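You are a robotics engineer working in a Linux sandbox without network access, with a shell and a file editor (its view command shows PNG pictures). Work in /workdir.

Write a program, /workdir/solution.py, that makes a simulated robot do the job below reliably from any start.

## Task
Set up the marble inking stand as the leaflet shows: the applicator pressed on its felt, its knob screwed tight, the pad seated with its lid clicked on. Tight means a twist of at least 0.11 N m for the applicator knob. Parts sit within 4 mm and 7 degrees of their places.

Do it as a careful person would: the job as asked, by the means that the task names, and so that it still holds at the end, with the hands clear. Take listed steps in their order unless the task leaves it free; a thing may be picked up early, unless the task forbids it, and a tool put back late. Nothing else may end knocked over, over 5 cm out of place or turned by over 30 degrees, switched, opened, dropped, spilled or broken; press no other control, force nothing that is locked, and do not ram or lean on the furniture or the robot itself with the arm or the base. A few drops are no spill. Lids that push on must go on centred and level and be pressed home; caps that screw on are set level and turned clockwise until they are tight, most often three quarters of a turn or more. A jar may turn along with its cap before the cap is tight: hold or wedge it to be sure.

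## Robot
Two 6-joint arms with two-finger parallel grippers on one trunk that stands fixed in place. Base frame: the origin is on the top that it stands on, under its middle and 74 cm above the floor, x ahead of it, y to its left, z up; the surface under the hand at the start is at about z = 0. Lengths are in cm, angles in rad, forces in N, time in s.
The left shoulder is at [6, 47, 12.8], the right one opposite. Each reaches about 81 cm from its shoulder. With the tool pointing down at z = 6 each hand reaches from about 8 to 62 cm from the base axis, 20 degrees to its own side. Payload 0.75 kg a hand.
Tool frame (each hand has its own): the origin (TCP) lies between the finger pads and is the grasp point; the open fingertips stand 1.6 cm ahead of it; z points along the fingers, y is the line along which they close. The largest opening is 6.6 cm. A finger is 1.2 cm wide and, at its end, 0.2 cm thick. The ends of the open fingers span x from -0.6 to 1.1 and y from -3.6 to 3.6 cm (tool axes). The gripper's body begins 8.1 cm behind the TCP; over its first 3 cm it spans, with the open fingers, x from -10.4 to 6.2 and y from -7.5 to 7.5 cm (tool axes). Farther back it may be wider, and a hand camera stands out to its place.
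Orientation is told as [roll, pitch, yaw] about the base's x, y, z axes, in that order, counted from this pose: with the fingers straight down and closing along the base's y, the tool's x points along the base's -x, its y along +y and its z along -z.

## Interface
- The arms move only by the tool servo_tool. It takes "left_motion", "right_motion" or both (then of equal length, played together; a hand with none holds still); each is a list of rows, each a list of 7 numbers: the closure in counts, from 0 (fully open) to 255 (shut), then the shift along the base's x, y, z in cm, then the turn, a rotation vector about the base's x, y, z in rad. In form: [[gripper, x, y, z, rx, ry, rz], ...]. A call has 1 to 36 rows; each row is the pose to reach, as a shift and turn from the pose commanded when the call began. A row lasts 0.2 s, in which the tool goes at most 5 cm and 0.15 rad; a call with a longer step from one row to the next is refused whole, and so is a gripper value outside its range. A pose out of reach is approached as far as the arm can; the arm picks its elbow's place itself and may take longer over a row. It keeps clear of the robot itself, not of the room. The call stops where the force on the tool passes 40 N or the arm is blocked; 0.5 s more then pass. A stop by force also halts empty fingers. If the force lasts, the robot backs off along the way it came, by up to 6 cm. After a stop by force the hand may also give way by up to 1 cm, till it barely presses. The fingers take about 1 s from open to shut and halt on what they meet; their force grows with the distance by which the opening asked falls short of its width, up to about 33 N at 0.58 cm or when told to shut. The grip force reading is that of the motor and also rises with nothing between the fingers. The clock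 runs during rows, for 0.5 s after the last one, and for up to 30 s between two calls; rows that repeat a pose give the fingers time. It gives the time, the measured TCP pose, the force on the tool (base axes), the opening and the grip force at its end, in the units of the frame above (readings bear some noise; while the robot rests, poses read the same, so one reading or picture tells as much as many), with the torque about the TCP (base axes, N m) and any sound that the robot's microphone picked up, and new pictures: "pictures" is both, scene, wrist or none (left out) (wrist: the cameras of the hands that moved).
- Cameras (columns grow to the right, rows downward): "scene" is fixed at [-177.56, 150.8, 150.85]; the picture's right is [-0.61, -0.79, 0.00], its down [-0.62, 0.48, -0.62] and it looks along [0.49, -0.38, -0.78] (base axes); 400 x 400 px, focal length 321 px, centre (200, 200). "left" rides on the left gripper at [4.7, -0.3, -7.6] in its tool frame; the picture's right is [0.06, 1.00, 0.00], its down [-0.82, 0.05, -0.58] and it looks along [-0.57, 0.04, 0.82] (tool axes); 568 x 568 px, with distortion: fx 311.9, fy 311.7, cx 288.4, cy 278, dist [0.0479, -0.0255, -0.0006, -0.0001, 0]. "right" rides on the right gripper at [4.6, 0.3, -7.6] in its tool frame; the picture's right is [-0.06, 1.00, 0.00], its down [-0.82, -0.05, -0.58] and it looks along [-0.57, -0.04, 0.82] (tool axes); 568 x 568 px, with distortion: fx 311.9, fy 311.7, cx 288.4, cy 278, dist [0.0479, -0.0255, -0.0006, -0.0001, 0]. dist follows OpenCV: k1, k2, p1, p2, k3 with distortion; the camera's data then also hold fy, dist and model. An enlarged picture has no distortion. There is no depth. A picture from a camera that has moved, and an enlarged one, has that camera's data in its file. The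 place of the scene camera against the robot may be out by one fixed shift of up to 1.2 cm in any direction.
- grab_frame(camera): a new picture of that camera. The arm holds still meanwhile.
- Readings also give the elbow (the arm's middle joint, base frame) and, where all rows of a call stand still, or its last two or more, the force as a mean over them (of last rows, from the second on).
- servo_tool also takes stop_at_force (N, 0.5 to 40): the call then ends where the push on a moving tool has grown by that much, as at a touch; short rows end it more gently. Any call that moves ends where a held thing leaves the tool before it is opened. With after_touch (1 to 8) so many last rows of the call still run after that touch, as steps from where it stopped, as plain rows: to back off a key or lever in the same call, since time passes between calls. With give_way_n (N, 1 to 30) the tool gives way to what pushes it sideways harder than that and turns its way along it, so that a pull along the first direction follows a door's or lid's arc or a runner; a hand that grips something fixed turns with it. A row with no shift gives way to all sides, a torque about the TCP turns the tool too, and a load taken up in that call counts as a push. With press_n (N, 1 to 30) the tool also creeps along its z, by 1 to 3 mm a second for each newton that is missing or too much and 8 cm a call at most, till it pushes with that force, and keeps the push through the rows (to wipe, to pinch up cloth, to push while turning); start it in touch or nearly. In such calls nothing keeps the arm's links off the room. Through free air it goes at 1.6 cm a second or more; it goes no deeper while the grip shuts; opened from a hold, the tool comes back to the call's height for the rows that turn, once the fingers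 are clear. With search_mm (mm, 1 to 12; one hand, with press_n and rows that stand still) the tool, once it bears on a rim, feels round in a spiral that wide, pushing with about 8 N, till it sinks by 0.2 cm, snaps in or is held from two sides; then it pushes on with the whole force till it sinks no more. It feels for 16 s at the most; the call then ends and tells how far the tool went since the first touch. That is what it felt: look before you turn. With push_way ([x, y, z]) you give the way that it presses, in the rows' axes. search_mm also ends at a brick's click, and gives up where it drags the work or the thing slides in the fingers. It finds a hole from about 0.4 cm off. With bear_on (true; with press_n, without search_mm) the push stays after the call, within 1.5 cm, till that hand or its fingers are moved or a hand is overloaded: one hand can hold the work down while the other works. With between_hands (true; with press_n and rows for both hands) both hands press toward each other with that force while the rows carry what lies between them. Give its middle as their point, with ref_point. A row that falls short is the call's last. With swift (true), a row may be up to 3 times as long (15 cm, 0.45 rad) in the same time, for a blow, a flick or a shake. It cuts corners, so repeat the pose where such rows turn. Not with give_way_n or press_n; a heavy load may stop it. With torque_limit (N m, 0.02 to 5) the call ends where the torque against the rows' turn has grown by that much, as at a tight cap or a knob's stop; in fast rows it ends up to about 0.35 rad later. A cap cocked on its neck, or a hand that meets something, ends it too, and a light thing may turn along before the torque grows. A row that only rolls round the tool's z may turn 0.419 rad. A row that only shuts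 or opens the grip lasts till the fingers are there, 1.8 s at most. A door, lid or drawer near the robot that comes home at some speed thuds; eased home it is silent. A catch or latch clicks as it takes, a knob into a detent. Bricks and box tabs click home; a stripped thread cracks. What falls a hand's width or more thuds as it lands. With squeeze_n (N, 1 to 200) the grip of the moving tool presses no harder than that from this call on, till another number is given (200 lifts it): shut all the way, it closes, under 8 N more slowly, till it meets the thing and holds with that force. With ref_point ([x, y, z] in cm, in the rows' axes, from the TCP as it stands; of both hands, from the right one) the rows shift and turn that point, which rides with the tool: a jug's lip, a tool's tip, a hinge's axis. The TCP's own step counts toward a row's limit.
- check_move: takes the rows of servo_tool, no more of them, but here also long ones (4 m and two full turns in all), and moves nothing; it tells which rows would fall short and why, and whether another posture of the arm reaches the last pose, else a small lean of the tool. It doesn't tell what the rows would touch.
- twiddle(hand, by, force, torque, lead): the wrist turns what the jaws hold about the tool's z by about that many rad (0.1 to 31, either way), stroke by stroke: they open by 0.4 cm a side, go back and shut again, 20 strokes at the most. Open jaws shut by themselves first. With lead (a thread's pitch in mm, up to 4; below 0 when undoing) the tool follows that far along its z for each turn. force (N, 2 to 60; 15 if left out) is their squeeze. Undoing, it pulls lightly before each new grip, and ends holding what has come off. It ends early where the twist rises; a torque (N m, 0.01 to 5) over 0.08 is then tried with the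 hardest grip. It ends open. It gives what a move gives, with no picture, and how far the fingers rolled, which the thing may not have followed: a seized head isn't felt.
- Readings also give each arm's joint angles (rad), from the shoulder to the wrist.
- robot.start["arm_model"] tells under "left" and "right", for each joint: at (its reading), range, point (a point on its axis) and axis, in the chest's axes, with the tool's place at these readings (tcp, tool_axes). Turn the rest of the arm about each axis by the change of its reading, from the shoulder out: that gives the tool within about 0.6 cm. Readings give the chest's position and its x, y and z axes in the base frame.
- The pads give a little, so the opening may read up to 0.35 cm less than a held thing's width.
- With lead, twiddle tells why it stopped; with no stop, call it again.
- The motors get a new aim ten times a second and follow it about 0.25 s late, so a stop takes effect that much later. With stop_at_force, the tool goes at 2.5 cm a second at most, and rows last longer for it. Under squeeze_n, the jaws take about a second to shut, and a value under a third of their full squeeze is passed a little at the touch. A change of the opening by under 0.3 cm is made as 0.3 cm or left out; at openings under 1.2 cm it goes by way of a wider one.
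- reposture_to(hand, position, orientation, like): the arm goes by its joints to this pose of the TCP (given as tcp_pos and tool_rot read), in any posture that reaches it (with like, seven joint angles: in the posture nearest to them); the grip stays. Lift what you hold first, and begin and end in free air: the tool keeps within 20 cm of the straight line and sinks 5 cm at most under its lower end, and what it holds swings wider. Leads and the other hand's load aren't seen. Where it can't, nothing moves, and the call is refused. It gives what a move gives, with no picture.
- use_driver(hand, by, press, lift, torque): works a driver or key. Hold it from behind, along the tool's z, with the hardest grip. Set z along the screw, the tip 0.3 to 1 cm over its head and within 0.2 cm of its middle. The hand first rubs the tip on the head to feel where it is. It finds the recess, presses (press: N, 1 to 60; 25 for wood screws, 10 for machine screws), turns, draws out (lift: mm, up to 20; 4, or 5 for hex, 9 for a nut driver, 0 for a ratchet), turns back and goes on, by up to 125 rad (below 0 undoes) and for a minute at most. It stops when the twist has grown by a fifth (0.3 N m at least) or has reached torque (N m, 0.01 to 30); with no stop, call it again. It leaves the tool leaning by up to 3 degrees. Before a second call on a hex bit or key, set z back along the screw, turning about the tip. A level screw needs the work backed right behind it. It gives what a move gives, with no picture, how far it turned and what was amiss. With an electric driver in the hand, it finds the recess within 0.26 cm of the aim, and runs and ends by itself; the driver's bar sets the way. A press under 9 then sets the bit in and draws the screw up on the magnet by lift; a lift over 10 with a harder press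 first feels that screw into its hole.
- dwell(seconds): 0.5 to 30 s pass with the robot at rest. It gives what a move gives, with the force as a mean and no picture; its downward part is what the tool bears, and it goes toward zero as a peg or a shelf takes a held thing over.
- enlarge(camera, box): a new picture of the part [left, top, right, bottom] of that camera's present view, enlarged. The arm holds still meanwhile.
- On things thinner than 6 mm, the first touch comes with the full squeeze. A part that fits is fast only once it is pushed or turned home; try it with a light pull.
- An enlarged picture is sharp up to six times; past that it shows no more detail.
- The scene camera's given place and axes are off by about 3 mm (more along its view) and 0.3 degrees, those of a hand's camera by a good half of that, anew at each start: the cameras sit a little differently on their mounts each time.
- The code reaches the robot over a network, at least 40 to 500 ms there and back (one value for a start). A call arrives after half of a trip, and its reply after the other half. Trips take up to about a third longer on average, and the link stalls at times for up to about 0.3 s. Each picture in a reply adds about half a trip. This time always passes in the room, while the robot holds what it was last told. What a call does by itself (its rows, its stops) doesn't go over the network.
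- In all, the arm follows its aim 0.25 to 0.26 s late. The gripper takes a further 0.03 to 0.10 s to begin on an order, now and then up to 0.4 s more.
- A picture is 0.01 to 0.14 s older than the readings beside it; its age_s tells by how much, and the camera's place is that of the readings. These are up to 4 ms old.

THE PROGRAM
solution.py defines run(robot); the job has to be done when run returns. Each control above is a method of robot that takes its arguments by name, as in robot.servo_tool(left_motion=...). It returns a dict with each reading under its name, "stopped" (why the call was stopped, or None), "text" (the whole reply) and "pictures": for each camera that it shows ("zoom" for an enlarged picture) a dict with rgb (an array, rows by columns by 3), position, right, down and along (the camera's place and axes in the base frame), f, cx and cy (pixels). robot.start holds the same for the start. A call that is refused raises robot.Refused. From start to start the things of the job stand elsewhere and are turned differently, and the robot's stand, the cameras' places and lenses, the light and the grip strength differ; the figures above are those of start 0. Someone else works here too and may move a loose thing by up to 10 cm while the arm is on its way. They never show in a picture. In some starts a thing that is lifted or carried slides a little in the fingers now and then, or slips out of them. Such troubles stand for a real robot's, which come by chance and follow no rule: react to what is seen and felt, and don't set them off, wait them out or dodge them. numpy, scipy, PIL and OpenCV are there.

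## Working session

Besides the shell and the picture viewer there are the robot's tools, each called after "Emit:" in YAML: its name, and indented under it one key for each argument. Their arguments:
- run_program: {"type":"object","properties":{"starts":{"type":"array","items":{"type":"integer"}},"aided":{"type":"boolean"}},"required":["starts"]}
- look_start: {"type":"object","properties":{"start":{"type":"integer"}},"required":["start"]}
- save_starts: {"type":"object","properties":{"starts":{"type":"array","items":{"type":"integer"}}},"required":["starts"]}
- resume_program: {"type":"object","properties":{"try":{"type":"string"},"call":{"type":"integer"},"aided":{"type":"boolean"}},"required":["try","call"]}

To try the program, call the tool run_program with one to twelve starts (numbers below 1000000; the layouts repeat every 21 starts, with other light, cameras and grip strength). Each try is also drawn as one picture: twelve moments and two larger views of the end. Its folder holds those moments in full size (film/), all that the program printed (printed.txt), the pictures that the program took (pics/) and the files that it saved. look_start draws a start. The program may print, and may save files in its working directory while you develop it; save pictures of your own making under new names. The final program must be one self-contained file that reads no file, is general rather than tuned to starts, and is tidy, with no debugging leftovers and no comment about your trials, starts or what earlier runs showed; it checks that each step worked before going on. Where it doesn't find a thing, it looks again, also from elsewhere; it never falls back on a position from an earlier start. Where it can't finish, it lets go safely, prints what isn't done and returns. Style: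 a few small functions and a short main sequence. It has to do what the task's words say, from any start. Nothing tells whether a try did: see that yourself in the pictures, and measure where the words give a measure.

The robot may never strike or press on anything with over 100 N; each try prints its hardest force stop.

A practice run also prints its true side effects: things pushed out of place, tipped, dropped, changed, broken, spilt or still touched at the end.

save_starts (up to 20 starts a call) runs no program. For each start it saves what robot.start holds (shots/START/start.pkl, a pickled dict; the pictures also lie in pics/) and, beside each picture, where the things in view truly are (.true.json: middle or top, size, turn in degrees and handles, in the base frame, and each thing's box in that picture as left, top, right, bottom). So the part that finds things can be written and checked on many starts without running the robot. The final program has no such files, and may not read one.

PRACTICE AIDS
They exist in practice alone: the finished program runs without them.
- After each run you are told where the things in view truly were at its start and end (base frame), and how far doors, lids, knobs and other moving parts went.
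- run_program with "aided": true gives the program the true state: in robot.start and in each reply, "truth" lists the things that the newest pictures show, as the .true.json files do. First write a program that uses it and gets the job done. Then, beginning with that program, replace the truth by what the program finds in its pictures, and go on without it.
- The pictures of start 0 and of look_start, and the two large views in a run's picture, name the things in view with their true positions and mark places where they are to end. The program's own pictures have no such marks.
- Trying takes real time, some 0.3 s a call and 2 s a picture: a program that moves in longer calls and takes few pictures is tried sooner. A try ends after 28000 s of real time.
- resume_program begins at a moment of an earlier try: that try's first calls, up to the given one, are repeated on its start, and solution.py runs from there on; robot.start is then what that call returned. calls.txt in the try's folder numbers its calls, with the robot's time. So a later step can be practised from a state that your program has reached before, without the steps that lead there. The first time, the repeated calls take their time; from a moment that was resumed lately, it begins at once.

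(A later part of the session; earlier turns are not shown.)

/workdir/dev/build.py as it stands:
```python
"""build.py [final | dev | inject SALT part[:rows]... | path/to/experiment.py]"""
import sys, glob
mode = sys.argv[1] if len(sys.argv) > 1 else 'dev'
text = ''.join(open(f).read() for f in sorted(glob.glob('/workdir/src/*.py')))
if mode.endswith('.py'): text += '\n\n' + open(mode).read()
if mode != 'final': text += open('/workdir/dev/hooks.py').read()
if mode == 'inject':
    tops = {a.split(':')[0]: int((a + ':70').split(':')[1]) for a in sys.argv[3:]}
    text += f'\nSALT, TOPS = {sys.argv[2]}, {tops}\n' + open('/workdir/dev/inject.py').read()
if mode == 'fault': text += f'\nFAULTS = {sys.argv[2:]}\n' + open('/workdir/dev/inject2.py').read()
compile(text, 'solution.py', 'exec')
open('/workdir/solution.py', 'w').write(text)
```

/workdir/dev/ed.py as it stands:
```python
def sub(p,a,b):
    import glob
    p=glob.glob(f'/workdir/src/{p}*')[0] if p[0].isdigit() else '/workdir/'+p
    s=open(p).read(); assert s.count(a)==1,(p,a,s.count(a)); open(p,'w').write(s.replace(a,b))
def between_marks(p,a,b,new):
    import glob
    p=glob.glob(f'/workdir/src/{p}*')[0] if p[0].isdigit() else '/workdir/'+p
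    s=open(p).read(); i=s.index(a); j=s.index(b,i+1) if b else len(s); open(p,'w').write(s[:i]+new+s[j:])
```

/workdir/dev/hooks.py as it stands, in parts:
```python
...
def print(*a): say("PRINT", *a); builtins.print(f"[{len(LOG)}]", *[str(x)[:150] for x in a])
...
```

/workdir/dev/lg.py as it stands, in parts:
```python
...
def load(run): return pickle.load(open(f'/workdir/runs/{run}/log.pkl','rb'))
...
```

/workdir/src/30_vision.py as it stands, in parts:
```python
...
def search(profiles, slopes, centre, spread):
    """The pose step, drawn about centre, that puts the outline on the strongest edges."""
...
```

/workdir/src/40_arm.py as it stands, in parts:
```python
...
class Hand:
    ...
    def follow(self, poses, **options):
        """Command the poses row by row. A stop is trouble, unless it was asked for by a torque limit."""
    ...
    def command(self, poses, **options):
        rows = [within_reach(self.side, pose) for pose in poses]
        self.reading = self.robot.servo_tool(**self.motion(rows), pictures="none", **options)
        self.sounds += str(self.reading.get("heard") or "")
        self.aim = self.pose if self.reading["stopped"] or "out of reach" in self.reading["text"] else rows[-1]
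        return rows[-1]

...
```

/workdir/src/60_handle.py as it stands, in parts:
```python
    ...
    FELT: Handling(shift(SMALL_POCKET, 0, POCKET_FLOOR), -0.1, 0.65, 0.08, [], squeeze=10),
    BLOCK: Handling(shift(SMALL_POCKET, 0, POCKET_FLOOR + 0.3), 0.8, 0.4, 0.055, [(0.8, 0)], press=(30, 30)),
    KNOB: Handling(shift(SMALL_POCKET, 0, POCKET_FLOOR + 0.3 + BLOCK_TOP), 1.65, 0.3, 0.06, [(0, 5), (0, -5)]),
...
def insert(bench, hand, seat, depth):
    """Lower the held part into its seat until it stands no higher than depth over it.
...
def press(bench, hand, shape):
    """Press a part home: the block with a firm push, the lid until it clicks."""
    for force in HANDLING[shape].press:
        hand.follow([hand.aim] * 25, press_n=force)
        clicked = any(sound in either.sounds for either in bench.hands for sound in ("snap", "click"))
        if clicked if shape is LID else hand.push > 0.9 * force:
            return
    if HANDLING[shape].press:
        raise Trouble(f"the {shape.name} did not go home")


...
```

View /workdir/runs/043_start111/film.png

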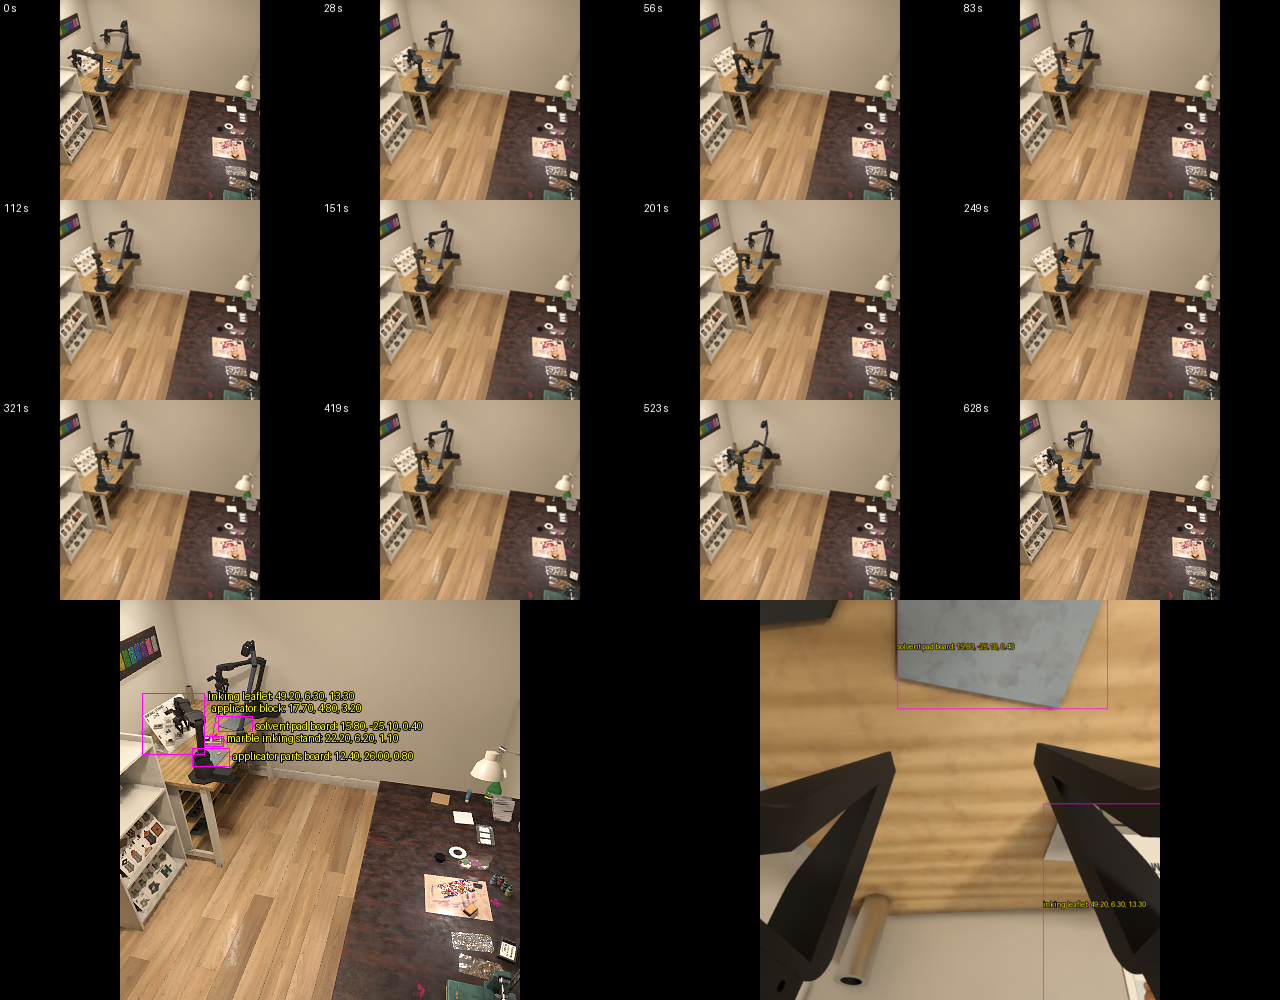

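```bash
cd /workdir && ls runs | head -12; ls runs/00[1-3]*/pics | head -30; ls runs/043_start111/pics | tail -4; ls *.png /tmp/*.png 2>/dev/null | head -30
```

```text
002_start1
003_start0
004_start0
005_start0
005_start12
005_start2
005_start9
006_start11
007_start11
008_start11
008_start4
009_start0
runs/002_start1/pics:
000_left.json
000_left.png
000_right.json
000_right.png
000_scene.json
000_scene.png

runs/003_start0/pics:
000_left.json
000_left.png
000_right.json
000_right.png
000_scene.json
000_scene.png
001_left.json
001_left.png
002_left.json
002_left.png
003_zoom.json
003_zoom.png
004_left.json
004_left.png
006_left.json
006_left.png
007_left.json
007_left.png
008_right.json
008_right.png
323_right.json
323_right.png
334_right.json
334_right.png
/tmp/m.png
/tmp/m1.png
/tmp/m7.png
```

View /workdir/runs/003_start0/pics/003_zoom.png

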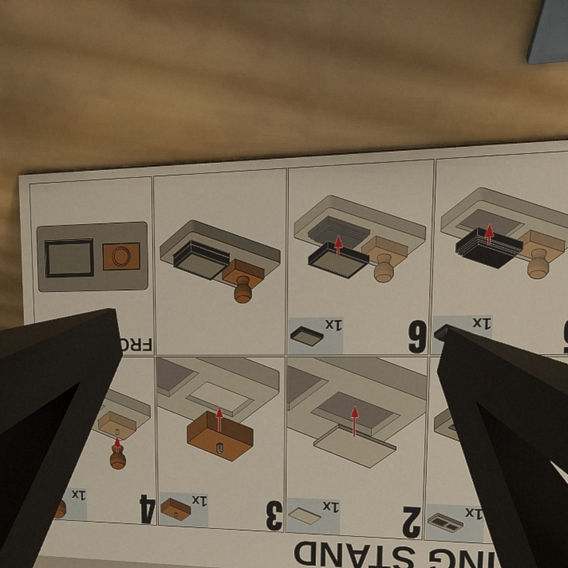

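```bash
cd /workdir && python3 - <<'E'
import sys; sys.path.insert(0,'dev')
from ed import *
sub('60', "press=(30, 30)", "press=(30, 27, 27)")
sub('60', "        hand.follow([hand.aim] * 25, press_n=force)", "        hand.command([hand.aim] * 25, press_n=force)")
E
python3 dev/build.py dev && python3 dev/fake.py 0 | tail -1
```

```text
0 195 2460 st 9 fL0 kL14 kL28 bL9 kR0 pR0 lR0 H 5/7 6/14 5/7 4/7 6/11 {} {} []
```

Emit:
run_program:
  starts: [210,211,212,213,214,215,216,217,218,219,220,221]
  aided: true

```text
start 210: the program ran to its end; ended at 722 s after 304 calls; force stops 0; side effects: none; picture: runs/044_start210/film.png
truly, at the start (base frame, cm): marble inking stand middle [20.6, 0.4, 1.1], turned 18.0 degrees; applicator block middle [27.2, 25.8, 2.3], turned -1.0 degrees; small solvent pad middle [26.5, -38.2, 1.2], turned 126.0 degrees; solvent pad lid middle [1.1, -17.6, 0.7], turned -177.0 degrees; inking leaflet middle [48.8, 6.3, 13.3], turned -76.0 degrees; applicator parts board middle [20.0, 24.1, 0.8], turned -76.0 degrees; solvent pad board middle [17.3, -23.3, 0.4], turned -76.0 degrees; blank tag carton middle [67.0, 48.0, 3.0], turned -98.0 degrees
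truly, at the end (base frame, cm): marble inking stand middle [20.3, 1.0, 1.1], turned 16.0 degrees; applicator block middle [15.8, -0.2, 3.2], turned -166.0 degrees; applicator knob middle [15.8, -0.2, 5.7], turned -81.0 degrees; solvent pad lid middle [23.8, 2.1, 3.5], turned -164.0 degrees; applicator parts board middle [20.0, 24.1, 0.8], turned -76.0 degrees; solvent pad board middle [17.3, -23.3, 0.4], turned -76.0 degrees; inking leaflet middle [48.8, 6.3, 13.3], turned -76.0 degrees
[304] The inking stand is set up.

start 211: the program ran to its end; ended at 736 s after 269 calls; force stops 0; side effects: none; picture: runs/044_start211/film.png
truly, at the start (base frame, cm): marble inking stand middle [21.2, 0.2, 1.1], turned -90.0 degrees; white blending felt middle [13.3, 16.4, 1.8], turned -89.0 degrees; applicator block middle [2.0, 23.7, 1.5], turned -114.0 degrees; small solvent pad middle [5.1, -19.2, 1.9], turned 155.0 degrees; applicator knob middle [11.4, 30.3, 2.2], turned 19.0 degrees; solvent pad lid middle [21.4, -22.0, 1.5], turned -151.0 degrees; inking leaflet middle [49.0, 1.3, 13.3], turned -96.0 degrees; applicator parts board middle [17.5, 21.0, 0.8], turned -89.0 degrees; solvent pad board middle [13.4, -27.0, 0.4], turned -98.0 degrees; blank tag carton middle [67.0, 48.0, 3.0], turned -98.0 degrees
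truly, at the end (base frame, cm): marble inking stand middle [21.2, 0.1, 1.1], turned -90.0 degrees; white blending felt middle [21.6, 4.9, 1.9], turned -90.0 degrees; applicator block middle [2.0, 23.7, 1.5], turned -114.0 degrees; small solvent pad middle [5.1, -19.2, 1.9], turned 155.0 degrees; applicator knob middle [11.4, 30.3, 2.2], turned 19.0 degrees; solvent pad lid middle [21.4, -22.0, 1.5], turned -151.0 degrees; applicator parts board middle [17.5, 21.0, 0.8], turned -89.0 degrees; solvent pad board middle [13.4, -27.0, 0.4], turned -98.0 degrees; inking leaflet middle [49.0, 1.3, 13.3], turned -96.0 degrees
[34] felt: the left arm was stopped: stopped in row 12 (left hand): the held thing left the tool; the commanded pose is now the measured one
[60] felt: the left arm was stopped: stopped in row 10 (left hand): the held thing left the tool; the commanded pose is now the measured one
[87] felt: the fingers missed
[122] felt: the fingers missed
[163] felt: the fingers missed
[195] felt: the fingers missed
[228] felt: the fingers missed
[263] felt: the fingers missed
[269] Not done: the felt laid in the small pocket, the knob stood up ready, the applicator pressed on its felt, the knob screwed tight, the pad seated in th

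start 212: the program ran to its end; ended at 728 s after 332 calls; force stops 0; side effects: none; picture: runs/044_start212/film.png
truly, at the start (base frame, cm): marble inking stand middle [20.0, -4.2, 1.1], turned -148.0 degrees; applicator block middle [25.6, 15.3, 2.1], turned 161.0 degrees; small solvent pad middle [5.2, -27.0, 1.8], turned -19.0 degrees; applicator knob middle [17.6, 32.5, 2.2], turned 8.0 degrees; solvent pad lid middle [19.3, -19.3, 1.5], turned -29.0 degrees; craft foil roll middle [68.0, -53.0, 7.5], turned 90.0 degrees; applicator parts board middle [15.9, 25.7, 0.8], turned -86.0 degrees; solvent pad board middle [15.6, -25.9, 0.4], turned -94.0 degrees; inking leaflet middle [48.9, -6.0, 13.3], turned -110.0 degrees
truly, at the end (base frame, cm): marble inking stand middle [19.8, -3.8, 1.1], turned -147.0 degrees; white blending felt middle [23.8, -1.1, 1.6], turned -150.0 degrees; applicator block middle [23.8, -1.3, 3.2], turned 32.0 degrees; small solvent pad middle [16.8, -5.9, 2.6], turned -147.0 degrees; applicator knob middle [23.8, -1.3, 5.7], turned -95.0 degrees; solvent pad lid middle [16.8, -5.9, 3.5], turned -147.0 degrees; solvent pad board middle [15.6, -25.9, 0.4], turned -94.0 degrees; applicator parts board middle [15.9, 25.7, 0.8], turned -86.0 degrees; inking leaflet middle [48.9, -6.0, 13.3], turned -110.0 degrees
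[332] The inking stand is set up.

start 213: the program ran to its end; ended at 538 s after 234 calls; force stops 0; side effects: stand knob is still touched; picture: runs/044_start213/film.png
truly, at the start (base frame, cm): marble inking stand middle [20.2, -1.3, 1.1], turned -129.0 degrees; applicator block middle [28.4, 22.3, 2.0], turned 107.0 degrees; small solvent pad middle [12.3, -17.7, 2.0], turned -74.0 degrees; applicator knob middle [17.1, 34.9, 2.2], turned 118.0 degrees; solvent pad lid middle [22.8, -31.9, 1.5], turned 122.0 degrees; craft foil roll middle [68.0, -53.0, 7.5], turned 90.0 degrees; solvent pad board middle [15.7, -27.6, 0.4], turned -116.0 degrees; applicator parts board middle [16.6, 26.9, 0.8], turned -73.0 degrees; inking leaflet middle [46.9, -7.8, 13.3], turned -103.0 degrees
truly, at the end (base frame, cm): marble inking stand middle [20.2, -1.3, 1.1], turned -129.0 degrees; applicator block middle [23.1, 2.4, 3.2], turned 53.0 degrees; small solvent pad middle [12.3, -17.7, 2.0], turned -74.0 degrees; applicator knob middle [23.1, 2.4, 5.7], turned -104.0 degrees; solvent pad lid middle [22.8, -31.9, 1.5], turned 122.0 degrees; solvent pad board middle [15.7, -27.6, 0.4], turned -116.0 degrees; inking leaflet middle [46.9, -7.8, 13.3], turned -103.0 degrees; applicator parts board middle [16.6, 26.9, 0.8], turned -73.0 degrees
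**options)
                   ~~~~~~~~~~~~~~~~~~~~~^^^^^^^^^^^^^^^^^^^^^^^^^^^^^^^^^^^^^^^^^^^^^^^^^
  File "solution.py", line 1235, in call
    if s.slow >= 3: raise KeyboardInterrupt("slow simulator")
                    ^^^^^^^^^^^^^^^^^^^^^^^^^^^^^^^^^^^^^^^^^
KeyboardInterrupt: slow simulator

start 214: the program ran to its end; ended at 653 s after 305 calls; force stops 0; side effects: none; picture: runs/044_start214/film.png
truly, at the start (base frame, cm): marble inking stand middle [19.7, 0.9, 1.1], turned 19.0 degrees; applicator block middle [20.6, 23.4, 2.3], turned -117.0 degrees; small solvent pad middle [13.1, -25.6, 2.0], turned 65.0 degrees; craft foil roll middle [68.0, -53.0, 7.5], turned 90.0 degrees; solvent pad board middle [12.5, -26.7, 0.4], turned -97.0 degrees
truly, at the end (base frame, cm): marble inking stand middle [19.6, 1.4, 1.1], turned 17.0 degrees; applicator block middle [15.1, 0.0, 3.2], turned -165.0 degrees; applicator knob middle [15.1, 0.0, 5.7], turned -27.0 degrees; solvent pad lid middle [23.1, 2.5, 3.5], turned 17.0 degrees; solvent pad board middle [12.5, -26.8, 0.4], turned -97.0 degrees; applicator parts board middle [11.8, 23.8, 0.8], turned -70.0 degrees; inking leaflet middle [47.3, 8.5, 13.3], turned -72.0 degrees; album front cover middle [31.8, -28.5, -21.1], turned -90.0 degrees; blue album tag middle [31.8, 26.5, -21.3], turned -90.0 degrees
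truly, parts that move: teal mailer front wall turns from 90 (shut) to 0 (open) degrees: 0 at the start, 0 to 0 on the way, 0 at the end
[305] The inking stand is set up.

start 215: the program ran to its end; ended at 1059 s after 479 calls; force stops 0; side effects: none; picture: runs/044_start215/film.png
truly, at the start (base frame, cm): marble inking stand middle [22.1, -1.9, 1.1], turned 158.0 degrees; white blending felt middle [8.5, 21.4, 1.8], turned -79.0 degrees; applicator block middle [22.8, 31.4, 1.9], turned -44.0 degrees; small solvent pad middle [5.4, -14.8, 1.7], turned -62.0 degrees; applicator knob middle [13.9, 30.2, 2.2], turned -19.0 degrees; solvent pad lid middle [21.9, -16.4, 1.4], turned 150.0 degrees; inking leaflet middle [48.2, -12.8, 13.3], turned -80.0 degrees; applicator parts board middle [11.7, 26.6, 0.8], turned -79.0 degrees; solvent pad board middle [13.5, -24.4, 0.4], turned -110.0 degrees
truly, at the end (base frame, cm): marble inking stand middle [22.0, -1.2, 1.1], turned 161.0 degrees; white blending felt middle [26.5, -2.6, 1.6], turned 159.0 degrees; applicator block middle [26.4, -2.7, 3.2], turned 159.0 degrees; small solvent pad middle [18.6, 0.1, 2.6], turned 161.0 degrees; applicator knob middle [26.4, -2.7, 5.7], turned -80.0 degrees; solvent pad lid middle [18.6, 0.1, 3.5], turned 161.0 degrees; solvent pad board middle [13.5, -24.4, 0.4], turned -110.0 degrees; applicator parts board middle [11.7, 26.6, 0.8], turned -79.0 degrees; inking leaflet middle [48.2, -12.8, 13.3], turned -80.0 degrees
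[194] knob: the knob would not go in
[368] pad: the stand is not where it was
[416] pad: the pad does not sit in its place
[479] The inking stand is set up.

start 216: the program ran to its end; ended at 904 s after 393 calls; force stops 0; side effects: none; picture: runs/044_start216/film.png
truly, at the start (base frame, cm): marble inking stand middle [22.5, 5.4, 1.1], turned 21.0 degrees; applicator block middle [26.9, 28.5, 1.5], turned 77.0 degrees; solvent pad lid middle [28.0, -22.1, 1.2], turned 92.0 degrees; craft foil roll middle [68.0, -53.0, 7.5], turned 90.0 degrees; solvent pad board middle [15.8, -25.1, 0.4], turned -104.0 degrees; applicator parts board middle [12.4, 26.0, 0.8], turned -91.0 degrees
truly, at the end (base frame, cm): marble inking stand middle [22.3, 5.8, 1.1], turned 19.0 degrees; applicator block middle [17.9, 4.3, 3.2], turned 17.0 degrees; solvent pad lid middle [25.8, 7.1, 3.5], turned -161.0 degrees; solvent pad board middle [15.8, -25.1, 0.4], turned -104.0 degrees; applicator parts board middle [12.4, 26.0, 0.8], turned -91.0 degrees; inking leaflet middle [49.2, 6.3, 13.3], turned -98.0 degrees
[51] knob: the knob has moved
[259] pad: the fingers missed
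[293] pad: the right arm was stopped: stopped in row 4 (right hand): the held thing left the tool; the commanded pose is now the measured one
[393] The inking stand is set up.

start 217: the program ran to its end; ended at 796 s after 383 calls; force stops 0; side effects: none; picture: runs/044_start217/film.png
truly, at the start (base frame, cm): marble inking stand middle [17.5, -3.1, 1.1], turned -19.0 degrees; applicator block middle [26.7, 14.5, 1.5], turned -61.0 degrees; small solvent pad middle [19.1, -16.5, 2.0], turned -138.0 degrees; solvent pad lid middle [28.5, -25.0, 1.4], turned -152.0 degrees; craft foil roll middle [68.0, -53.0, 7.5], turned 90.0 degrees; solvent pad board middle [18.9, -23.7, 0.4], turned -97.0 degrees; applicator parts board middle [15.0, 26.5, 0.8], turned -90.0 degrees
truly, at the end (base frame, cm): marble inking stand middle [17.5, -2.9, 1.1], turned -20.0 degrees; applicator block middle [13.1, -1.3, 3.2], turned -22.0 degrees; small solvent pad middle [20.8, -4.2, 2.6], turned 160.0 degrees; applicator knob middle [13.1, -1.3, 5.7], turned 149.0 degrees; solvent pad lid middle [20.8, -4.2, 3.5], turned 160.0 degrees; solvent pad board middle [18.9, -23.7, 0.4], turned -97.0 degrees; applicator parts board middle [14.8, 26.8, 0.8], turned -90.0 degrees; inking leaflet middle [45.7, 0.5, 13.3], turned -86.0 degrees
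[341] lid: the lid does not sit in its place
[383] The inking stand is set up.

start 218: the program ran to its end; ended at 674 s after 299 calls; force stops 0; side effects: none; picture: runs/044_start218/film.png
truly, at the start (base frame, cm): marble inking stand middle [18.8, 4.7, 1.1], turned -14.0 degrees; applicator block middle [17.3, 26.2, 2.3], turned -62.0 degrees; small solvent pad middle [17.2, -18.1, 2.0], turned 56.0 degrees; solvent pad lid middle [4.2, -18.6, 1.1], turned 132.0 degrees; craft foil roll middle [68.0, -53.0, 7.5], turned 90.0 degrees; applicator parts board middle [13.2, 26.1, 0.8], turned -78.0 degrees; solvent pad board middle [18.1, -19.1, 0.4], turned -59.0 degrees; blank tag carton middle [67.0, 48.0, 3.0], turned -98.0 degrees
truly, at the end (base frame, cm): marble inking stand middle [18.8, 5.1, 1.1], turned -15.0 degrees; applicator block middle [14.3, 6.3, 3.2], turned -17.0 degrees; applicator knob middle [14.3, 6.3, 5.7], turned -55.0 degrees; solvent pad lid middle [22.3, 4.1, 3.5], turned 165.0 degrees; solvent pad board middle [18.1, -19.1, 0.4], turned -59.0 degrees; applicator parts board middle [13.2, 26.1, 0.8], turned -78.0 degrees; inking leaflet middle [47.4, 1.0, 13.3], turned -100.0 degrees
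[299] The inking stand is set up.

start 219: the program ran to its end; ended at 698 s after 322 calls; force stops 0; side effects: none; picture: runs/044_start219/film.png
truly, at the start (base frame, cm): marble inking stand middle [16.7, 1.9, 1.1], turned -49.0 degrees; applicator block middle [24.1, -29.8, 2.3], turned 11.0 degrees; small solvent pad middle [26.8, 27.1, 2.0], turned 158.0 degrees; solvent pad lid middle [26.9, 16.0, 1.5], turned -1.0 degrees; solvent pad board middle [18.3, 23.3, 0.4], turned 90.0 degrees; applicator parts board middle [16.1, -24.1, 0.8], turned 83.0 degrees
truly, at the end (base frame, cm): marble inking stand middle [16.8, 1.9, 1.1], turned -49.0 degrees; white blending felt middle [13.8, 5.3, 1.6], turned -52.0 degrees; applicator block middle [13.7, 5.5, 3.2], turned 129.0 degrees; applicator knob middle [13.7, 5.5, 5.7], turned 163.0 degrees; solvent pad lid middle [19.2, -0.9, 3.5], turned -49.0 degrees; solvent pad board middle [18.3, 23.3, 0.4], turned 90.0 degrees; applicator parts board middle [16.1, -24.1, 0.8], turned 83.0 degrees
[322] The inking stand is set up.

start 220: the program ran to its end; ended at 666 s after 300 calls; force stops 0; side effects: none; picture: runs/044_start220/film.png
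truly, at the start (base frame, cm): marble inking stand middle [19.9, 3.0, 1.1], turned -143.0 degrees; applicator block middle [6.6, 23.8, 1.9], turned 46.0 degrees; small solvent pad middle [4.5, -15.2, 1.6], turned -167.0 degrees; solvent pad lid middle [21.8, -21.7, 1.5], turned -145.0 degrees; inking leaflet middle [47.0, -8.8, 13.3], turned -106.0 degrees; applicator parts board middle [18.3, 25.1, 0.8], turned -89.0 degrees; solvent pad board middle [14.8, -27.1, 0.4], turned -104.0 degrees; blank tag carton middle [67.0, 48.0, 3.0], turned -98.0 degrees
truly, at the end (base frame, cm): marble inking stand middle [19.5, 3.7, 1.1], turned -140.0 degrees; applicator block middle [23.1, 6.7, 3.2], turned 38.0 degrees; applicator knob middle [23.1, 6.7, 5.7], turned 140.0 degrees; solvent pad lid middle [16.8, 1.4, 3.5], turned -140.0 degrees; applicator parts board middle [18.3, 25.1, 0.8], turned -89.0 degrees; solvent pad board middle [14.8, -27.1, 0.4], turned -104.0 degrees; inking leaflet middle [47.0, -8.8, 13.3], turned -106.0 degrees
[300] The inking stand is set up.

start 221: the program ran to its end; ended at 779 s after 327 calls; force stops 0; side effects: none; picture: runs/044_start221/film.png
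truly, at the start (base frame, cm): marble inking stand middle [18.8, 0.4, 1.1], turned 41.0 degrees; applicator block middle [2.6, 22.4, 1.5], turned -76.0 degrees; solvent pad lid middle [27.7, -20.6, 0.7], turned -25.0 degrees; craft foil roll middle [68.0, -53.0, 7.5], turned 90.0 degrees; solvent pad board middle [10.4, -24.9, 0.4], turned -86.0 degrees; inking leaflet middle [45.2, -5.4, 13.3], turned -94.0 degrees
truly, at the end (base frame, cm): marble inking stand middle [18.9, 0.2, 1.1], turned 42.0 degrees; white blending felt middle [15.3, -3.0, 1.6], turned 40.0 degrees; applicator block middle [15.4, -2.9, 3.2], turned 40.0 degrees; applicator knob middle [15.4, -2.9, 5.7], turned -54.0 degrees; solvent pad lid middle [21.6, 2.8, 3.5], turned 42.0 degrees; applicator parts board middle [16.6, 22.3, 0.8], turned -85.0 degrees; solvent pad board middle [10.4, -24.9, 0.4], turned -86.0 degrees; inking leaflet middle [45.2, -5.4, 13.3], turned -94.0 degrees
[327] The inking stand is set up.
```

```bash
cd /workdir; awk -F'[][]' '$2>=12 && $2<=165' runs/044_start211/out.txt | grep -v HEARD | cut -c1-165; python3 dev/show.py 044_start211
```

```text
[13] survey {'stand': [21.4, -0.5], 'lid': [22.5, -22.6], 'pad': [6.4, -19.4], 'block': [2.2, 22.2], 'felt': [13.4, 14.9], 'knob': [11.3, 28.5]}
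[15] stand left [20.8 -0.9 -0.2  0.  -0.  -1.6] 1.00/0.93
[17]   locate felt 4 [13.  15.5  1.3] lean 2 su 1.00/1.00 [([13.3, 16.4, 1.8], 0)]
[17]   LOCATED felt (array([13. , 15.5,  1.3]), 2) ([13.3, 16.4, 1.8], 0)
[21]    take felt moved [ 0.5  0.7  1.2  0.4 -0.8 -0.1] su 1.00/1.00 at [ 1.2 -1.5 87.6]
[24]    take felt moved [ 1.2  0.6 -0.1 -0.   0.1 -0. ] su 0.99/1.00 at [ 0.4 -0.1 50.1]
[26]    take felt moved [ 0.5  0.2 -0.3 -0.2  0.2 -0. ] su 1.00/1.00 at [ 1.9 -0.6 23. ]
[28]    take felt moved [ 0.3  0.2  0.1  0.  -0.1 -0. ] su 1.00/1.00 at [ 0.8 -0.2 21.5]
[30]   seize felt left lean 1 w 3.33 Fz 2.5 [ 4.7  0.3 -2.2]
[32]    hold felt [ 0.4 -0.  -0.1 -0.4  0.4  0.1] su 0.89/0.74 w 3.33 tips [ 4.3  0.  -2.1]
[34] PRINT felt: the left arm was stopped: stopped in row 12 (left hand): the held thing left the tool; the commanded pose is now the measured one
[39] stand left [21.1 -0.8 -0.3  0.  -0.  -1.6] 0.95/0.96
[39] INSPECT felt False [ 0.8 -1.7 -2.2] tilt 6.5 su 1.00/1.00 true [2. 0. 3. 0. 7.]
[41]   locate felt 4 [20.9  3.8  1.5] lean 6 su 0.97/1.00 [([21.2, 4.7, 1.9], 7)]
[41]   LOCATED felt (array([20.9,  3.8,  1.5]), 6) ([21.2, 4.7, 1.9], 7)
[45]    take felt moved [ 0.8  0.2 -1.7 -0.6  4.9 -0.1] su 0.99/1.00 at [26.9 -1.4 93.8]
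[48]    take felt moved [ 0.5  0.4  1.3 -0.2 -2.5  0. ] su 0.99/1.00 at [23.3 -0.9 53.9]
[50]    take felt moved [ 1.   0.7  0.1 -0.2  0.8 -0.1] su 0.99/1.00 at [22.9 -1.4 25. ]
[52]    take felt moved [-0.2  0.3  0.2 -0.2 -0.1 -0. ] su 0.96/1.00 at [21.5 -0.2 24.8]
[56]   seize felt left lean 2 w 3.37 Fz 4.4 [-17.    0.9   1.9]
[58]    hold felt [-2.8 -0.1 -0.4 -0.3  0.5  0.2] su 0.65/0.78 w 3.33 tips [-14.1   0.1   2.2]
[60] PRINT felt: the left arm was stopped: stopped in row 10 (left hand): the held thing left the tool; the commanded pose is now the measured one
[65] stand left [20.8 -0.9 -0.3  0.  -0.  -1.6] 0.90/0.93
[65] INSPECT felt False [-1.8  4.1  0.5] tilt 4.5 su 0.75/1.00 true [-1.  3.  3.  1. 12.]
[67]   locate felt 4 [21.2  4.   0.8] lean 4 su 0.88/1.00 [([21.5, 5.0, 1.9], 12)]
[67]   LOCATED felt (array([21.2,  4. ,  0.8]), 4) ([21.5, 5.0, 1.9], 12)
[71]    take felt moved [  1.    0.3   5.6 -17.9  -0.5   0.1] su 1.00/1.00 at [25.5 -3.2 84.5]
[74]    take felt moved [-0.1  1.8  1.   1.   3.3 -0.7] su 0.68/1.00 at [23.2  0.  51.6]
[76]    take felt moved [ 0.7  0.5  0.2  0.3 -0.3  0.2] su 0.77/1.00 at [24.5 -1.1 27.3]
[78]    take felt moved [-0.2 -0.1  0.4  0.5 -1.  -0.2] su 0.77/1.00 at [23.7  0.3 26.8]
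[87]   seize felt left lean 16 w 0.0 Fz 0.8 None
[87] PRINT felt: the fingers missed
[100] survey {'stand': [21.4, -0.5], 'lid': [22.5, -21.5], 'pad': [6.0, -19.4], 'block': [2.2, 21.9], 'felt': [10.2, 12.8], 'knob': [11.3, 28.5]}
[103] stand left [21.1 -0.8 -0.3  0.  -0.  -1.6] 0.89/0.88
[105]   locate felt 4 [10.  13.9  2.8] lean 21 su 0.60/1.00 [([21.5, 5.0, 1.9], 12)]
[105]   locate felt 13 [17.4  4.7  1.7] lean 19 su 0.76/1.00 [([21.5, 5.0, 1.9], 12)]
[107]   locate felt 4 [17.5  5.3  1.2] lean 33 su 0.76/1.00 [([21.5, 5.0, 1.9], 12)]
[107]   LOCATED felt (array([17.5,  5.6,  3.3]), 43) ([21.5, 5.0, 1.9], 12)
[111]    take felt moved [-3.1  4.6  7.3  3.7 -5.7  5.9] su 0.75/1.00 at [ 2.1 -6.5 83.3]
[114]    take felt moved [-12.3  -0.1  -2.7  -0.8   0.8  -0.7] su 0.69/1.00 at [ -3.9 -13.2  57.9]
[116]    take felt moved [ 0.8  2.  -1.7 -2.9 -0.   0. ] su 0.69/1.00 at [-2.5 -0.4 26.8]
[118]    take felt moved [ 0.5  2.3 -0.4 -2.6  0.2 -0.3] su 0.67/1.00 at [-2.4  2.1 25.5]
[120]    take felt moved [-0.1  0.8 -0.6 -2.1 -0.2  0.2] su 0.70/1.00 at [-3.5 -1.  25.6]
[122]   seize felt left lean 14 w 0.0 Fz 1.4 None
[122] PRINT felt: the fingers missed
[135] survey {'stand': [21.8, -0.5], 'lid': [22.5, -22.6], 'pad': [6.0, -19.1], 'block': [2.2, 22.2], 'felt': [10.2, 12.8], 'knob': [12.0, 29.2]}
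[138] stand left [21.1 -0.8 -0.3  0.  -0.  -1.6] 0.89/0.91
[140]   locate felt 4 [10.9 12.5  3. ] lean 55 su 0.61/1.00 [([21.5, 5.0, 1.9], 12)]
[140]   locate felt 13 [16.8  5.5  3.1] lean 23 su 0.76/1.00 [([21.5, 5.0, 1.9], 12)]
[142]   locate felt 4 [17.7  6.5 -1.3] lean 2 su 0.71/1.00 [([21.5, 5.0, 1.9], 12)]
[142]   locate felt 13 [17.7  6.6 -1.4] lean 1 su 0.72/1.00 [([21.5, 5.0, 1.9], 12)]
[142]   locate felt 13 [17.7  6.6 -1.4] lean 1 su 0.72/1.00 [([21.5, 5.0, 1.9], 12)]
[144]   locate felt 4 [21.3  3.9  1. ] lean 2 su 0.84/1.00 [([21.5, 5.0, 1.9], 12)]
[144]   LOCATED felt (array([21.3,  3.9,  1. ]), 2) ([21.5, 5.0, 1.9], 12)
[148]    take felt moved [  1.5   0.4   3.1 -13.9   1.    0.3] su 0.99/1.00 at [ 3.4  2.3 82.7]
[151]    take felt moved [-0.2  1.8  2.3  1.6 -1.  -1. ] su 0.71/1.00 at [ 0.   1.3 47.7]
[153]    take felt moved [ 1.   0.2  0.1 -0.3 -0.1  0.2] su 0.79/1.00 at [ 1.2  0.3 27.1]
[163]   seize felt left lean 13 w 0.03 Fz 1.7 None
[163] PRINT felt: the fingers missed
[(2, ''), (3, ''), (5, ''), (9, ''), (10, ''), (12, ''), (15, 'st'), (17, 'fe'), (21, 'fe'), (24, 'fe'), (26, 'fe'), (28, 'fe'), (32, 'fe'), (39, 'stfe'), (41, 'fe'), (45, 'fe'), (48, 'fe'), (50, 'fe'), (52, 'fe'), (58, 'fe'), (65, 'stfe'), (67, 'fe'), (71, 'fe'), (74, 'fe'), (76, 'fe'), (78, 'fe'), (92, ''), (94, ''), (97, ''), (99, ''), (103, 'st'), (105, 'fe'), (107, 'fe'), (111, 'fe'), (114, 'fe'), (116, 'fe'), (118, 'fe'), (120, 'fe'), (127, ''), (129, ''), (132, ''), (134, ''), (138, 'st'), (140, 'fe'), (142, 'fe'), (144, 'fe'), (148, 'fe'), (151, 'fe'), (153, 'fe'), (168, ''), (170, ''), (173, ''), (175, ''), (178, 'st'), (180, 'fe'), (182, 'fe'), (186, 'fe'), (189, 'fe'), (191, 'fe'), (193, 'fe'), (200, ''), (202, ''), (205, ''), (207, ''), (211, 'st'), (213, 'fe'), (215, 'fe'),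 (219, 'fe'), (222, 'fe'), (224, 'fe'), (226, 'fe'), (233, ''), (235, ''), (238, ''), (240, ''), (243, 'st'), (245, 'fe'), (248, 'fe'), (252, 'fe'), (255, 'fe'), (257, 'fe'), (259, 'fe'), (261, 'fe')]
```

```bash
cd /workdir && grep -E "seize felt|LOCATED" runs/044_start211/out.txt | tail -6 | cut -c1-120; python3 dev/show.py 044_start211 39 65 67 78 120 153 size=430 cols=3 crop=284,330,200
```

```text
[182]   LOCATED felt (array([17.5,  5.3,  1.7]), 34) ([21.6, 4.9, 1.9], 12)
[195]   seize felt left lean 10 w 0.0 Fz 2.2 None
[215]   LOCATED felt (array([17.5,  5.5,  3.1]), 39) ([21.6, 4.9, 1.9], 12)
[228]   seize felt left lean 35 w 0.0 Fz 1.5 None
[248]   LOCATED felt (array([22.4,  4.9,  4.8]), 32) ([21.6, 4.9, 1.9], 12)
[263]   seize felt left lean 27 w 0.0 Fz 1.8 None
```

View /tmp/m.png

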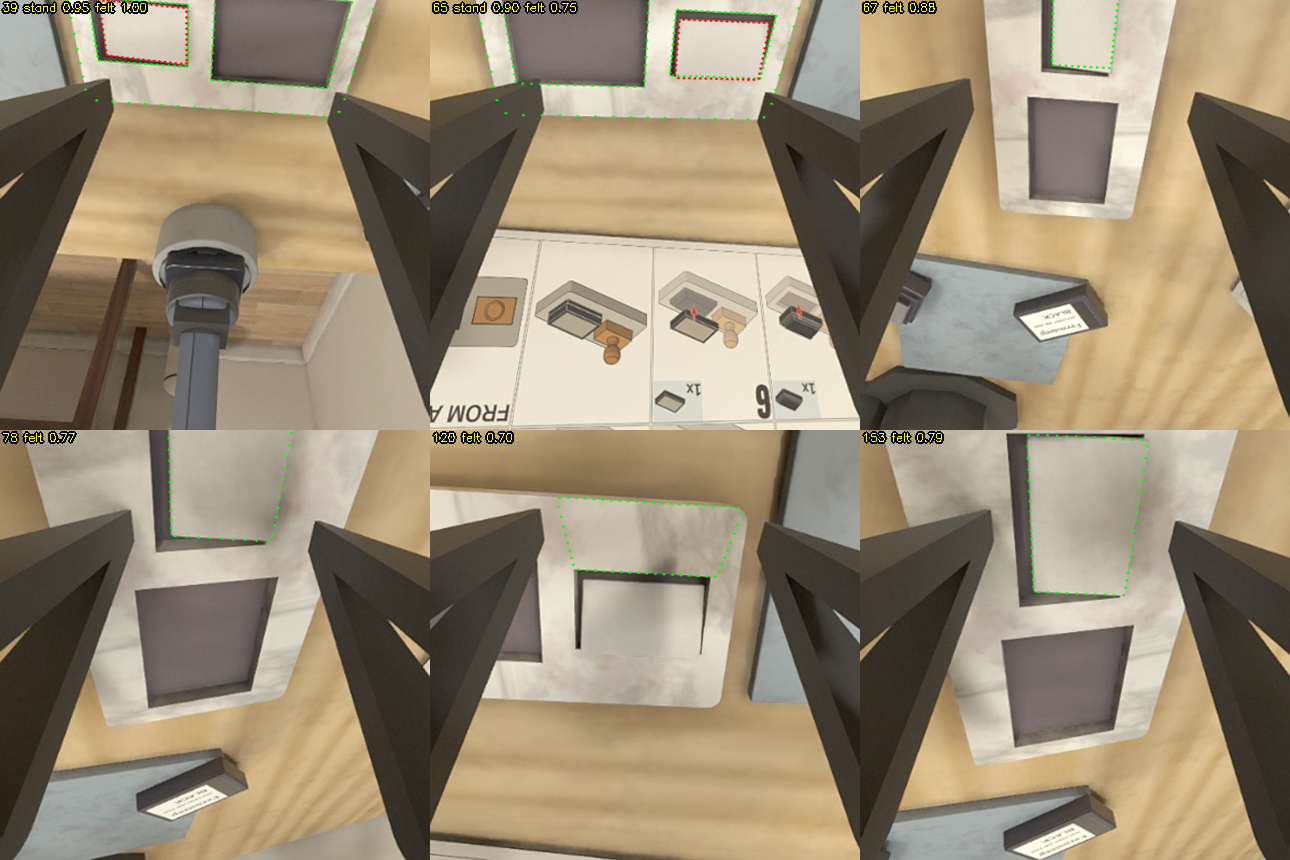

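```bash
cd /workdir && cat > dev/slips.py <<'E'
import glob,pickle,re,sys
for d in sorted(glob.glob('/workdir/runs/0[2-9]*')):
    if d.split('/')[-1][:3] in ('032','040','041') or d.split('/')[-1][:3] < '029': continue
    try: L=pickle.load(open(d+'/log.pkl','rb')); out=open(d+'/out.txt').read()
    except Exception: continue
    if 'injected' in out: continue
    for i,e in enumerate(L):
        if e.get('stopped') and 'left the tool' in e['stopped']:
            j=max(k for k in range(i) if 'squeeze_n' in L[k]['args'])
            side='left' if 'left hand' in e['stopped'] else 'right'
            part=re.search(rf'\[{i+1}\] PRINT (\w+)',out)
            print(d.split('/')[-1],i+1,part and part[1],'calls',i-j,'dt',round(e['t']-L[j]['t'],1),'row',re.search(r'row (\d+)',e['stopped'])[1],'/',len(e['args'][side+'_motion']),'z',e[side+'_tcp_pos'][2],'Fz',e[side+'_wrist_force'][2],'grip',L[j][side+'_grasp_force'])
E
python3 dev/slips.py; ls -d runs/029* runs/031* runs/04[2-4]* | wc -l
```

```text
029_start0 108 block calls 1 dt 2.1 row 4 / 4 z 6.09 Fz 0.8 grip 33.2
031_start14 38 felt calls 6 dt 13.9 row 6 / 13 z 6.73 Fz -1.2 grip 8.3
031_start15 313 pad calls 23 dt 47.8 row 7 / 13 z 8.25 Fz 0.2 grip 33.3
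042_start121 283 pad calls 3 dt 9.1 row 31 / 36 z 10.3 Fz 0.1 grip 21.8
044_start211 34 felt calls 4 dt 10.4 row 12 / 12 z 4.95 Fz 2.1 grip 8.9
044_start211 60 felt calls 4 dt 7.7 row 10 / 11 z 5.64 Fz 2.8 grip 8.2
044_start216 293 pad calls 1 dt 1.9 row 4 / 4 z 6.72 Fz 1.3 grip 32.5
46
```

```bash
cd /workdir && awk -F'[][]' '($2>=180 && $2<=196) || ($2>=355 && $2<=418)' runs/044_start215/out.txt | grep -v -e HEARD -e "take " | cut -c1-165; echo; awk -F'[][]' '($2>=245 && $2<=260)' runs/044_start216/out.txt | cut -c1-165; echo;  awk -F'[][]' '($2>=330 && $2<=383)' runs/044_start217/out.txt | grep -v "take "| cut -c1-165
```

```text
[180]   seize knob right lean 4 w 2.63 Fz 6.7 [ 3.2  3.8 15.9]
[182]    hold knob [ 0.5 -0.4  0.3 -1.  -0.9  0. ] su 0.91/0.64 w 2.63 tips [ 3.3  3.7 15.6]
[187]    line_up [-4.8 -4.4 -4.8 -1.7  0.4  0. ] st 1.00/0.46 est [ 3.1  5.7 22.2] true [  2.    4.6  23.5 -64.    1. ] Fz 1.8
[189]    line_up [ 0.7 -0.2  2.8  0.  -0.6  0.1] st 0.98/0.31 est [-0.8  0.  14.8] true [ -1.4  -0.8  15.5 -64.    1. ] Fz 2.5
[191]    line_up [ 0.3  0.   0.4 -0.2 -0.4  0.1] st 0.98/0.30 est [-0.2 -0.1 12.4] true [ -0.4  -0.5  13.5 -64.    0. ] Fz 2.0
[194]    insert [ 1.2  2.   1.6  0.6 -0.5  0.1] st 0.98/0.29 est [-0.5 -2.3  8.1] true [ -0.7  -2.7   8.5 -64.    1. ] Fz 9.1
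[194] PRINT knob: the knob would not go in
[357]   seize pad right lean 4 w 5.1 Fz 4.5 [5.4 0.9 7.8]
[359]    hold pad [-0.5 -0.   0.2 -0.1  0.1 -0.2] su 0.94/0.92 w 5.1 tips [6.  0.  7.6]
[364]    line_up [ 1.5  3.7  0.6  0.7 -0.4  0.6] st 0.89/0.35 est [ 1.5  3.7 24.6] true [ 1.   3.2 25.   0.   0. ] Fz 2.9
[366]    line_up [-1.5 -1.8 -1.   0.2 -0.  -0. ] st 0.62/0.35 est [-1.5 -1.8  8. ] true [ 0.7 -2.2  8.   0.   0. ] Fz 1.5
[368]    line_up None st 0.60/0.34 est [-1.3 -0.5  8. ] true [ 0.4 -1.2  8.   0.   0. ] Fz 2.8
[368] PRINT pad: the stand is not where it was
[379] stand right [21.7 -2.3  0.2  0.   0.   2.8] 0.88/0.91
[381]   locate pad 4 [  5.3 -16.2   0.9] lean 8 su 0.87/1.00 [([5.1, -15.0, 1.7], 7)]
[381]   LOCATED pad (array([  5.3, -16.2,   0.9]), 8) ([5.1, -15.0, 1.7], 7)
[392]   seize pad right lean 5 w 5.1 Fz 5.9 [ 4.6 -0.9  8.5]
[394]    hold pad [-0.6 -0.1 -0.  -0.3  0.2 -0.3] su 0.94/0.92 w 5.1 tips [5.1 0.  8.6]
[400]    line_up [ 2.   4.4 -1.   0.5 -0.   0.6] st 0.89/0.35 est [ 2.   4.4 23. ] true [ 1.9  3.5 23.   1.   0. ] Fz 2.0
[402]    line_up [-1.1  1.7 -1.1  0.3 -0.1  0.3] st 0.63/0.35 est [-1.1  1.7  7.9] true [0.7 1.  8.  0.  0. ] Fz 2.2
[404]    line_up [-0.8 -1.1  0.5 -0.1 -0.1 -0.2] st 0.63/0.35 est [-0.8 -1.1  9.5] true [ 0.7 -2.2 10.   0.   0. ] Fz 2.5
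[406]    line_up [-0.4 -1.1 -0.5 -0.2 -0.  -0.2] st 0.60/0.34 est [-0.4 -1.1  8.5] true [ 1.7 -1.8  9.   0.   0. ] Fz 3.1
[408]    line_up [-0.3  0.6 -0.7 -0.1  0.1 -0.1] st 0.61/0.34 est [-0.3  0.6  8.3] true [1.9 0.4 8.  0.  1. ] Fz 1.9
[410]    insert [-1.1  0.8 -0.4 -0.3  0.2  0. ] st 0.78/0.25 est [-1.1  0.8 -0.4] true [1. 0. 0. 0. 1.] Fz 5.6
[416] INSPECT pad False [-3.   1.5 -2.6] tilt 0.8 su 0.80/1.00 true [0.7 1.  0.  0.  0. ]
[416] PRINT pad: the pad does not sit in its place
[418] stand right [21.6 -2.3  0.5  0.1  0.1  2.8] 0.82/0.88
[418] INSPECT pad True [-0.5  1.8 -0.7] tilt 4.6 su 0.84/0.92 true [0.7 1.  0.  0.  0. ]

[246] stand right [22.8  5.  -0.2 -0.  -0.   0.3] 0.84/0.92
[248]   locate pad 4 [  7.9 -16.7   1.4] lean 10 su 0.88/1.00 [([7.1, -15.4, 1.7], 9)]
[248]   LOCATED pad (array([  7.9, -16.7,   1.4]), 10) ([7.1, -15.4, 1.7], 9)
[252]    take pad moved [-0.9  1.   3.9 -1.   3.1 -0.5] su 0.79/1.00 at [ 1.8  1.  95.7]
[255]    take pad moved [ 1.5  1.1 -1.7 -0.1 -1.7  0.2] su 0.79/1.00 at [-0.3  0.8 63.8]
[257]    take pad moved [ 1.2  0.7 -3.4  0.1 -1.2  0.3] su 0.69/1.00 at [ 0.2  1.1 34.7]
[259]   seize pad right lean 11 w 4.48 Fz 5.9 None
[259] PRINT pad: the fingers missed

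[331]    insert [-0.8  0.7  0.3  0.3  0.3 -0. ] st 0.93/0.22 est [-0.8  0.7  0.3] true [0.1 0.4 1.  0.  1. ] Fz 7.3
[332]   HEARD snap STOP None
[332]   press [0.0, -5.3, 19.0] snap
[341] INSPECT lid False [ 3.3  0.3 -1.1] tilt 0.3 su 0.83/1.00 true [-0.9  0.   0.   0.   0. ]
[341] PRINT lid: the lid does not sit in its place
[343] stand right [16.9 -2.   0.2  0.   0.  -0.3] 0.72/0.87
[343] INSPECT lid False [-4.1 -3.6  8. ] tilt 3.8 su 0.78/0.88 true [-0.9  0.   0.   0.   0. ]
[345]   locate lid 4 [20.4 -3.3  2.8] lean 5 su 0.87/1.00 [([20.8, -4.1, 3.5], 0)]
[345]   LOCATED lid (array([20.4, -3.3,  2.8]), 5) ([20.8, -4.1, 3.5], 0)
[356]   seize lid right lean 8 w 5.11 Fz 6.2 [-3.8  0.6  4. ]
[358]    hold lid [ 0.1  0.   0.4  0.3 -0.1  0.3] su 0.86/0.88 w 5.11 tips [-3.9  0.   3.6]
[363]    line_up [ 1.1 -1.9 -0.5  1.4 -0.5  0.2] st 0.97/0.28 est [-1.1  1.9 23.5] true [-0.6  2.2 24.   0.   2. ] Fz 2.1
[365]    line_up [-0.1 -1.  -2.9  0.6 -0.1 -0.2] st 0.93/0.26 est [0.1 1.  6.1] true [0.1 0.4 6.  0.  1. ] Fz 1.7
[367]    line_up [ 0.5  0.7  2.3 -0.1 -0.2  0.1] st 0.95/0.24 est [-0.5 -0.7 11.3] true [ 0.4 -0.6 12.   0.   0. ] Fz 2.2
[369]    line_up [ 0.2  0.6 -0.7 -0.1 -0.2  0.1] st 0.93/0.25 est [-0.2 -0.6  8.3] true [ 0.4 -0.6  9.   0.   0. ] Fz 3.1
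[371]    insert [-0.2 -0.4 -1.  -0.2 -0.1  0.1] st 0.93/0.25 est [ 0.2  0.4 -1. ] true [0.1 0.4 0.  0.  0. ] Fz 9.9
[372]   press [-0.9, -3.0, 19.3] snap
[380] INSPECT lid True [-0.7 -0.6 -0.9] tilt 0.4 su 0.78/1.00 true [-0.5 -0.9  0.   0.   0. ]
[383] PRINT The inking stand is set up.
[383] real time 432 cpu 20 robot 795.9
```

```bash
cd /workdir && python3 dev/show.py 044_start215 366 416 size=640 cols=2 crop=284,200,220 && cp /tmp/m.png /tmp/m1.png && python3 dev/show.py 044_start217 341 343 size=640 cols=2 crop=284,200,220 && python3 -c "
import cv2,numpy as np
cv2.imwrite('/tmp/m.png',np.vstack([cv2.imread('/tmp/m1.png'),cv2.imread('/tmp/m.png')]))"
```

```text
(no output)
```

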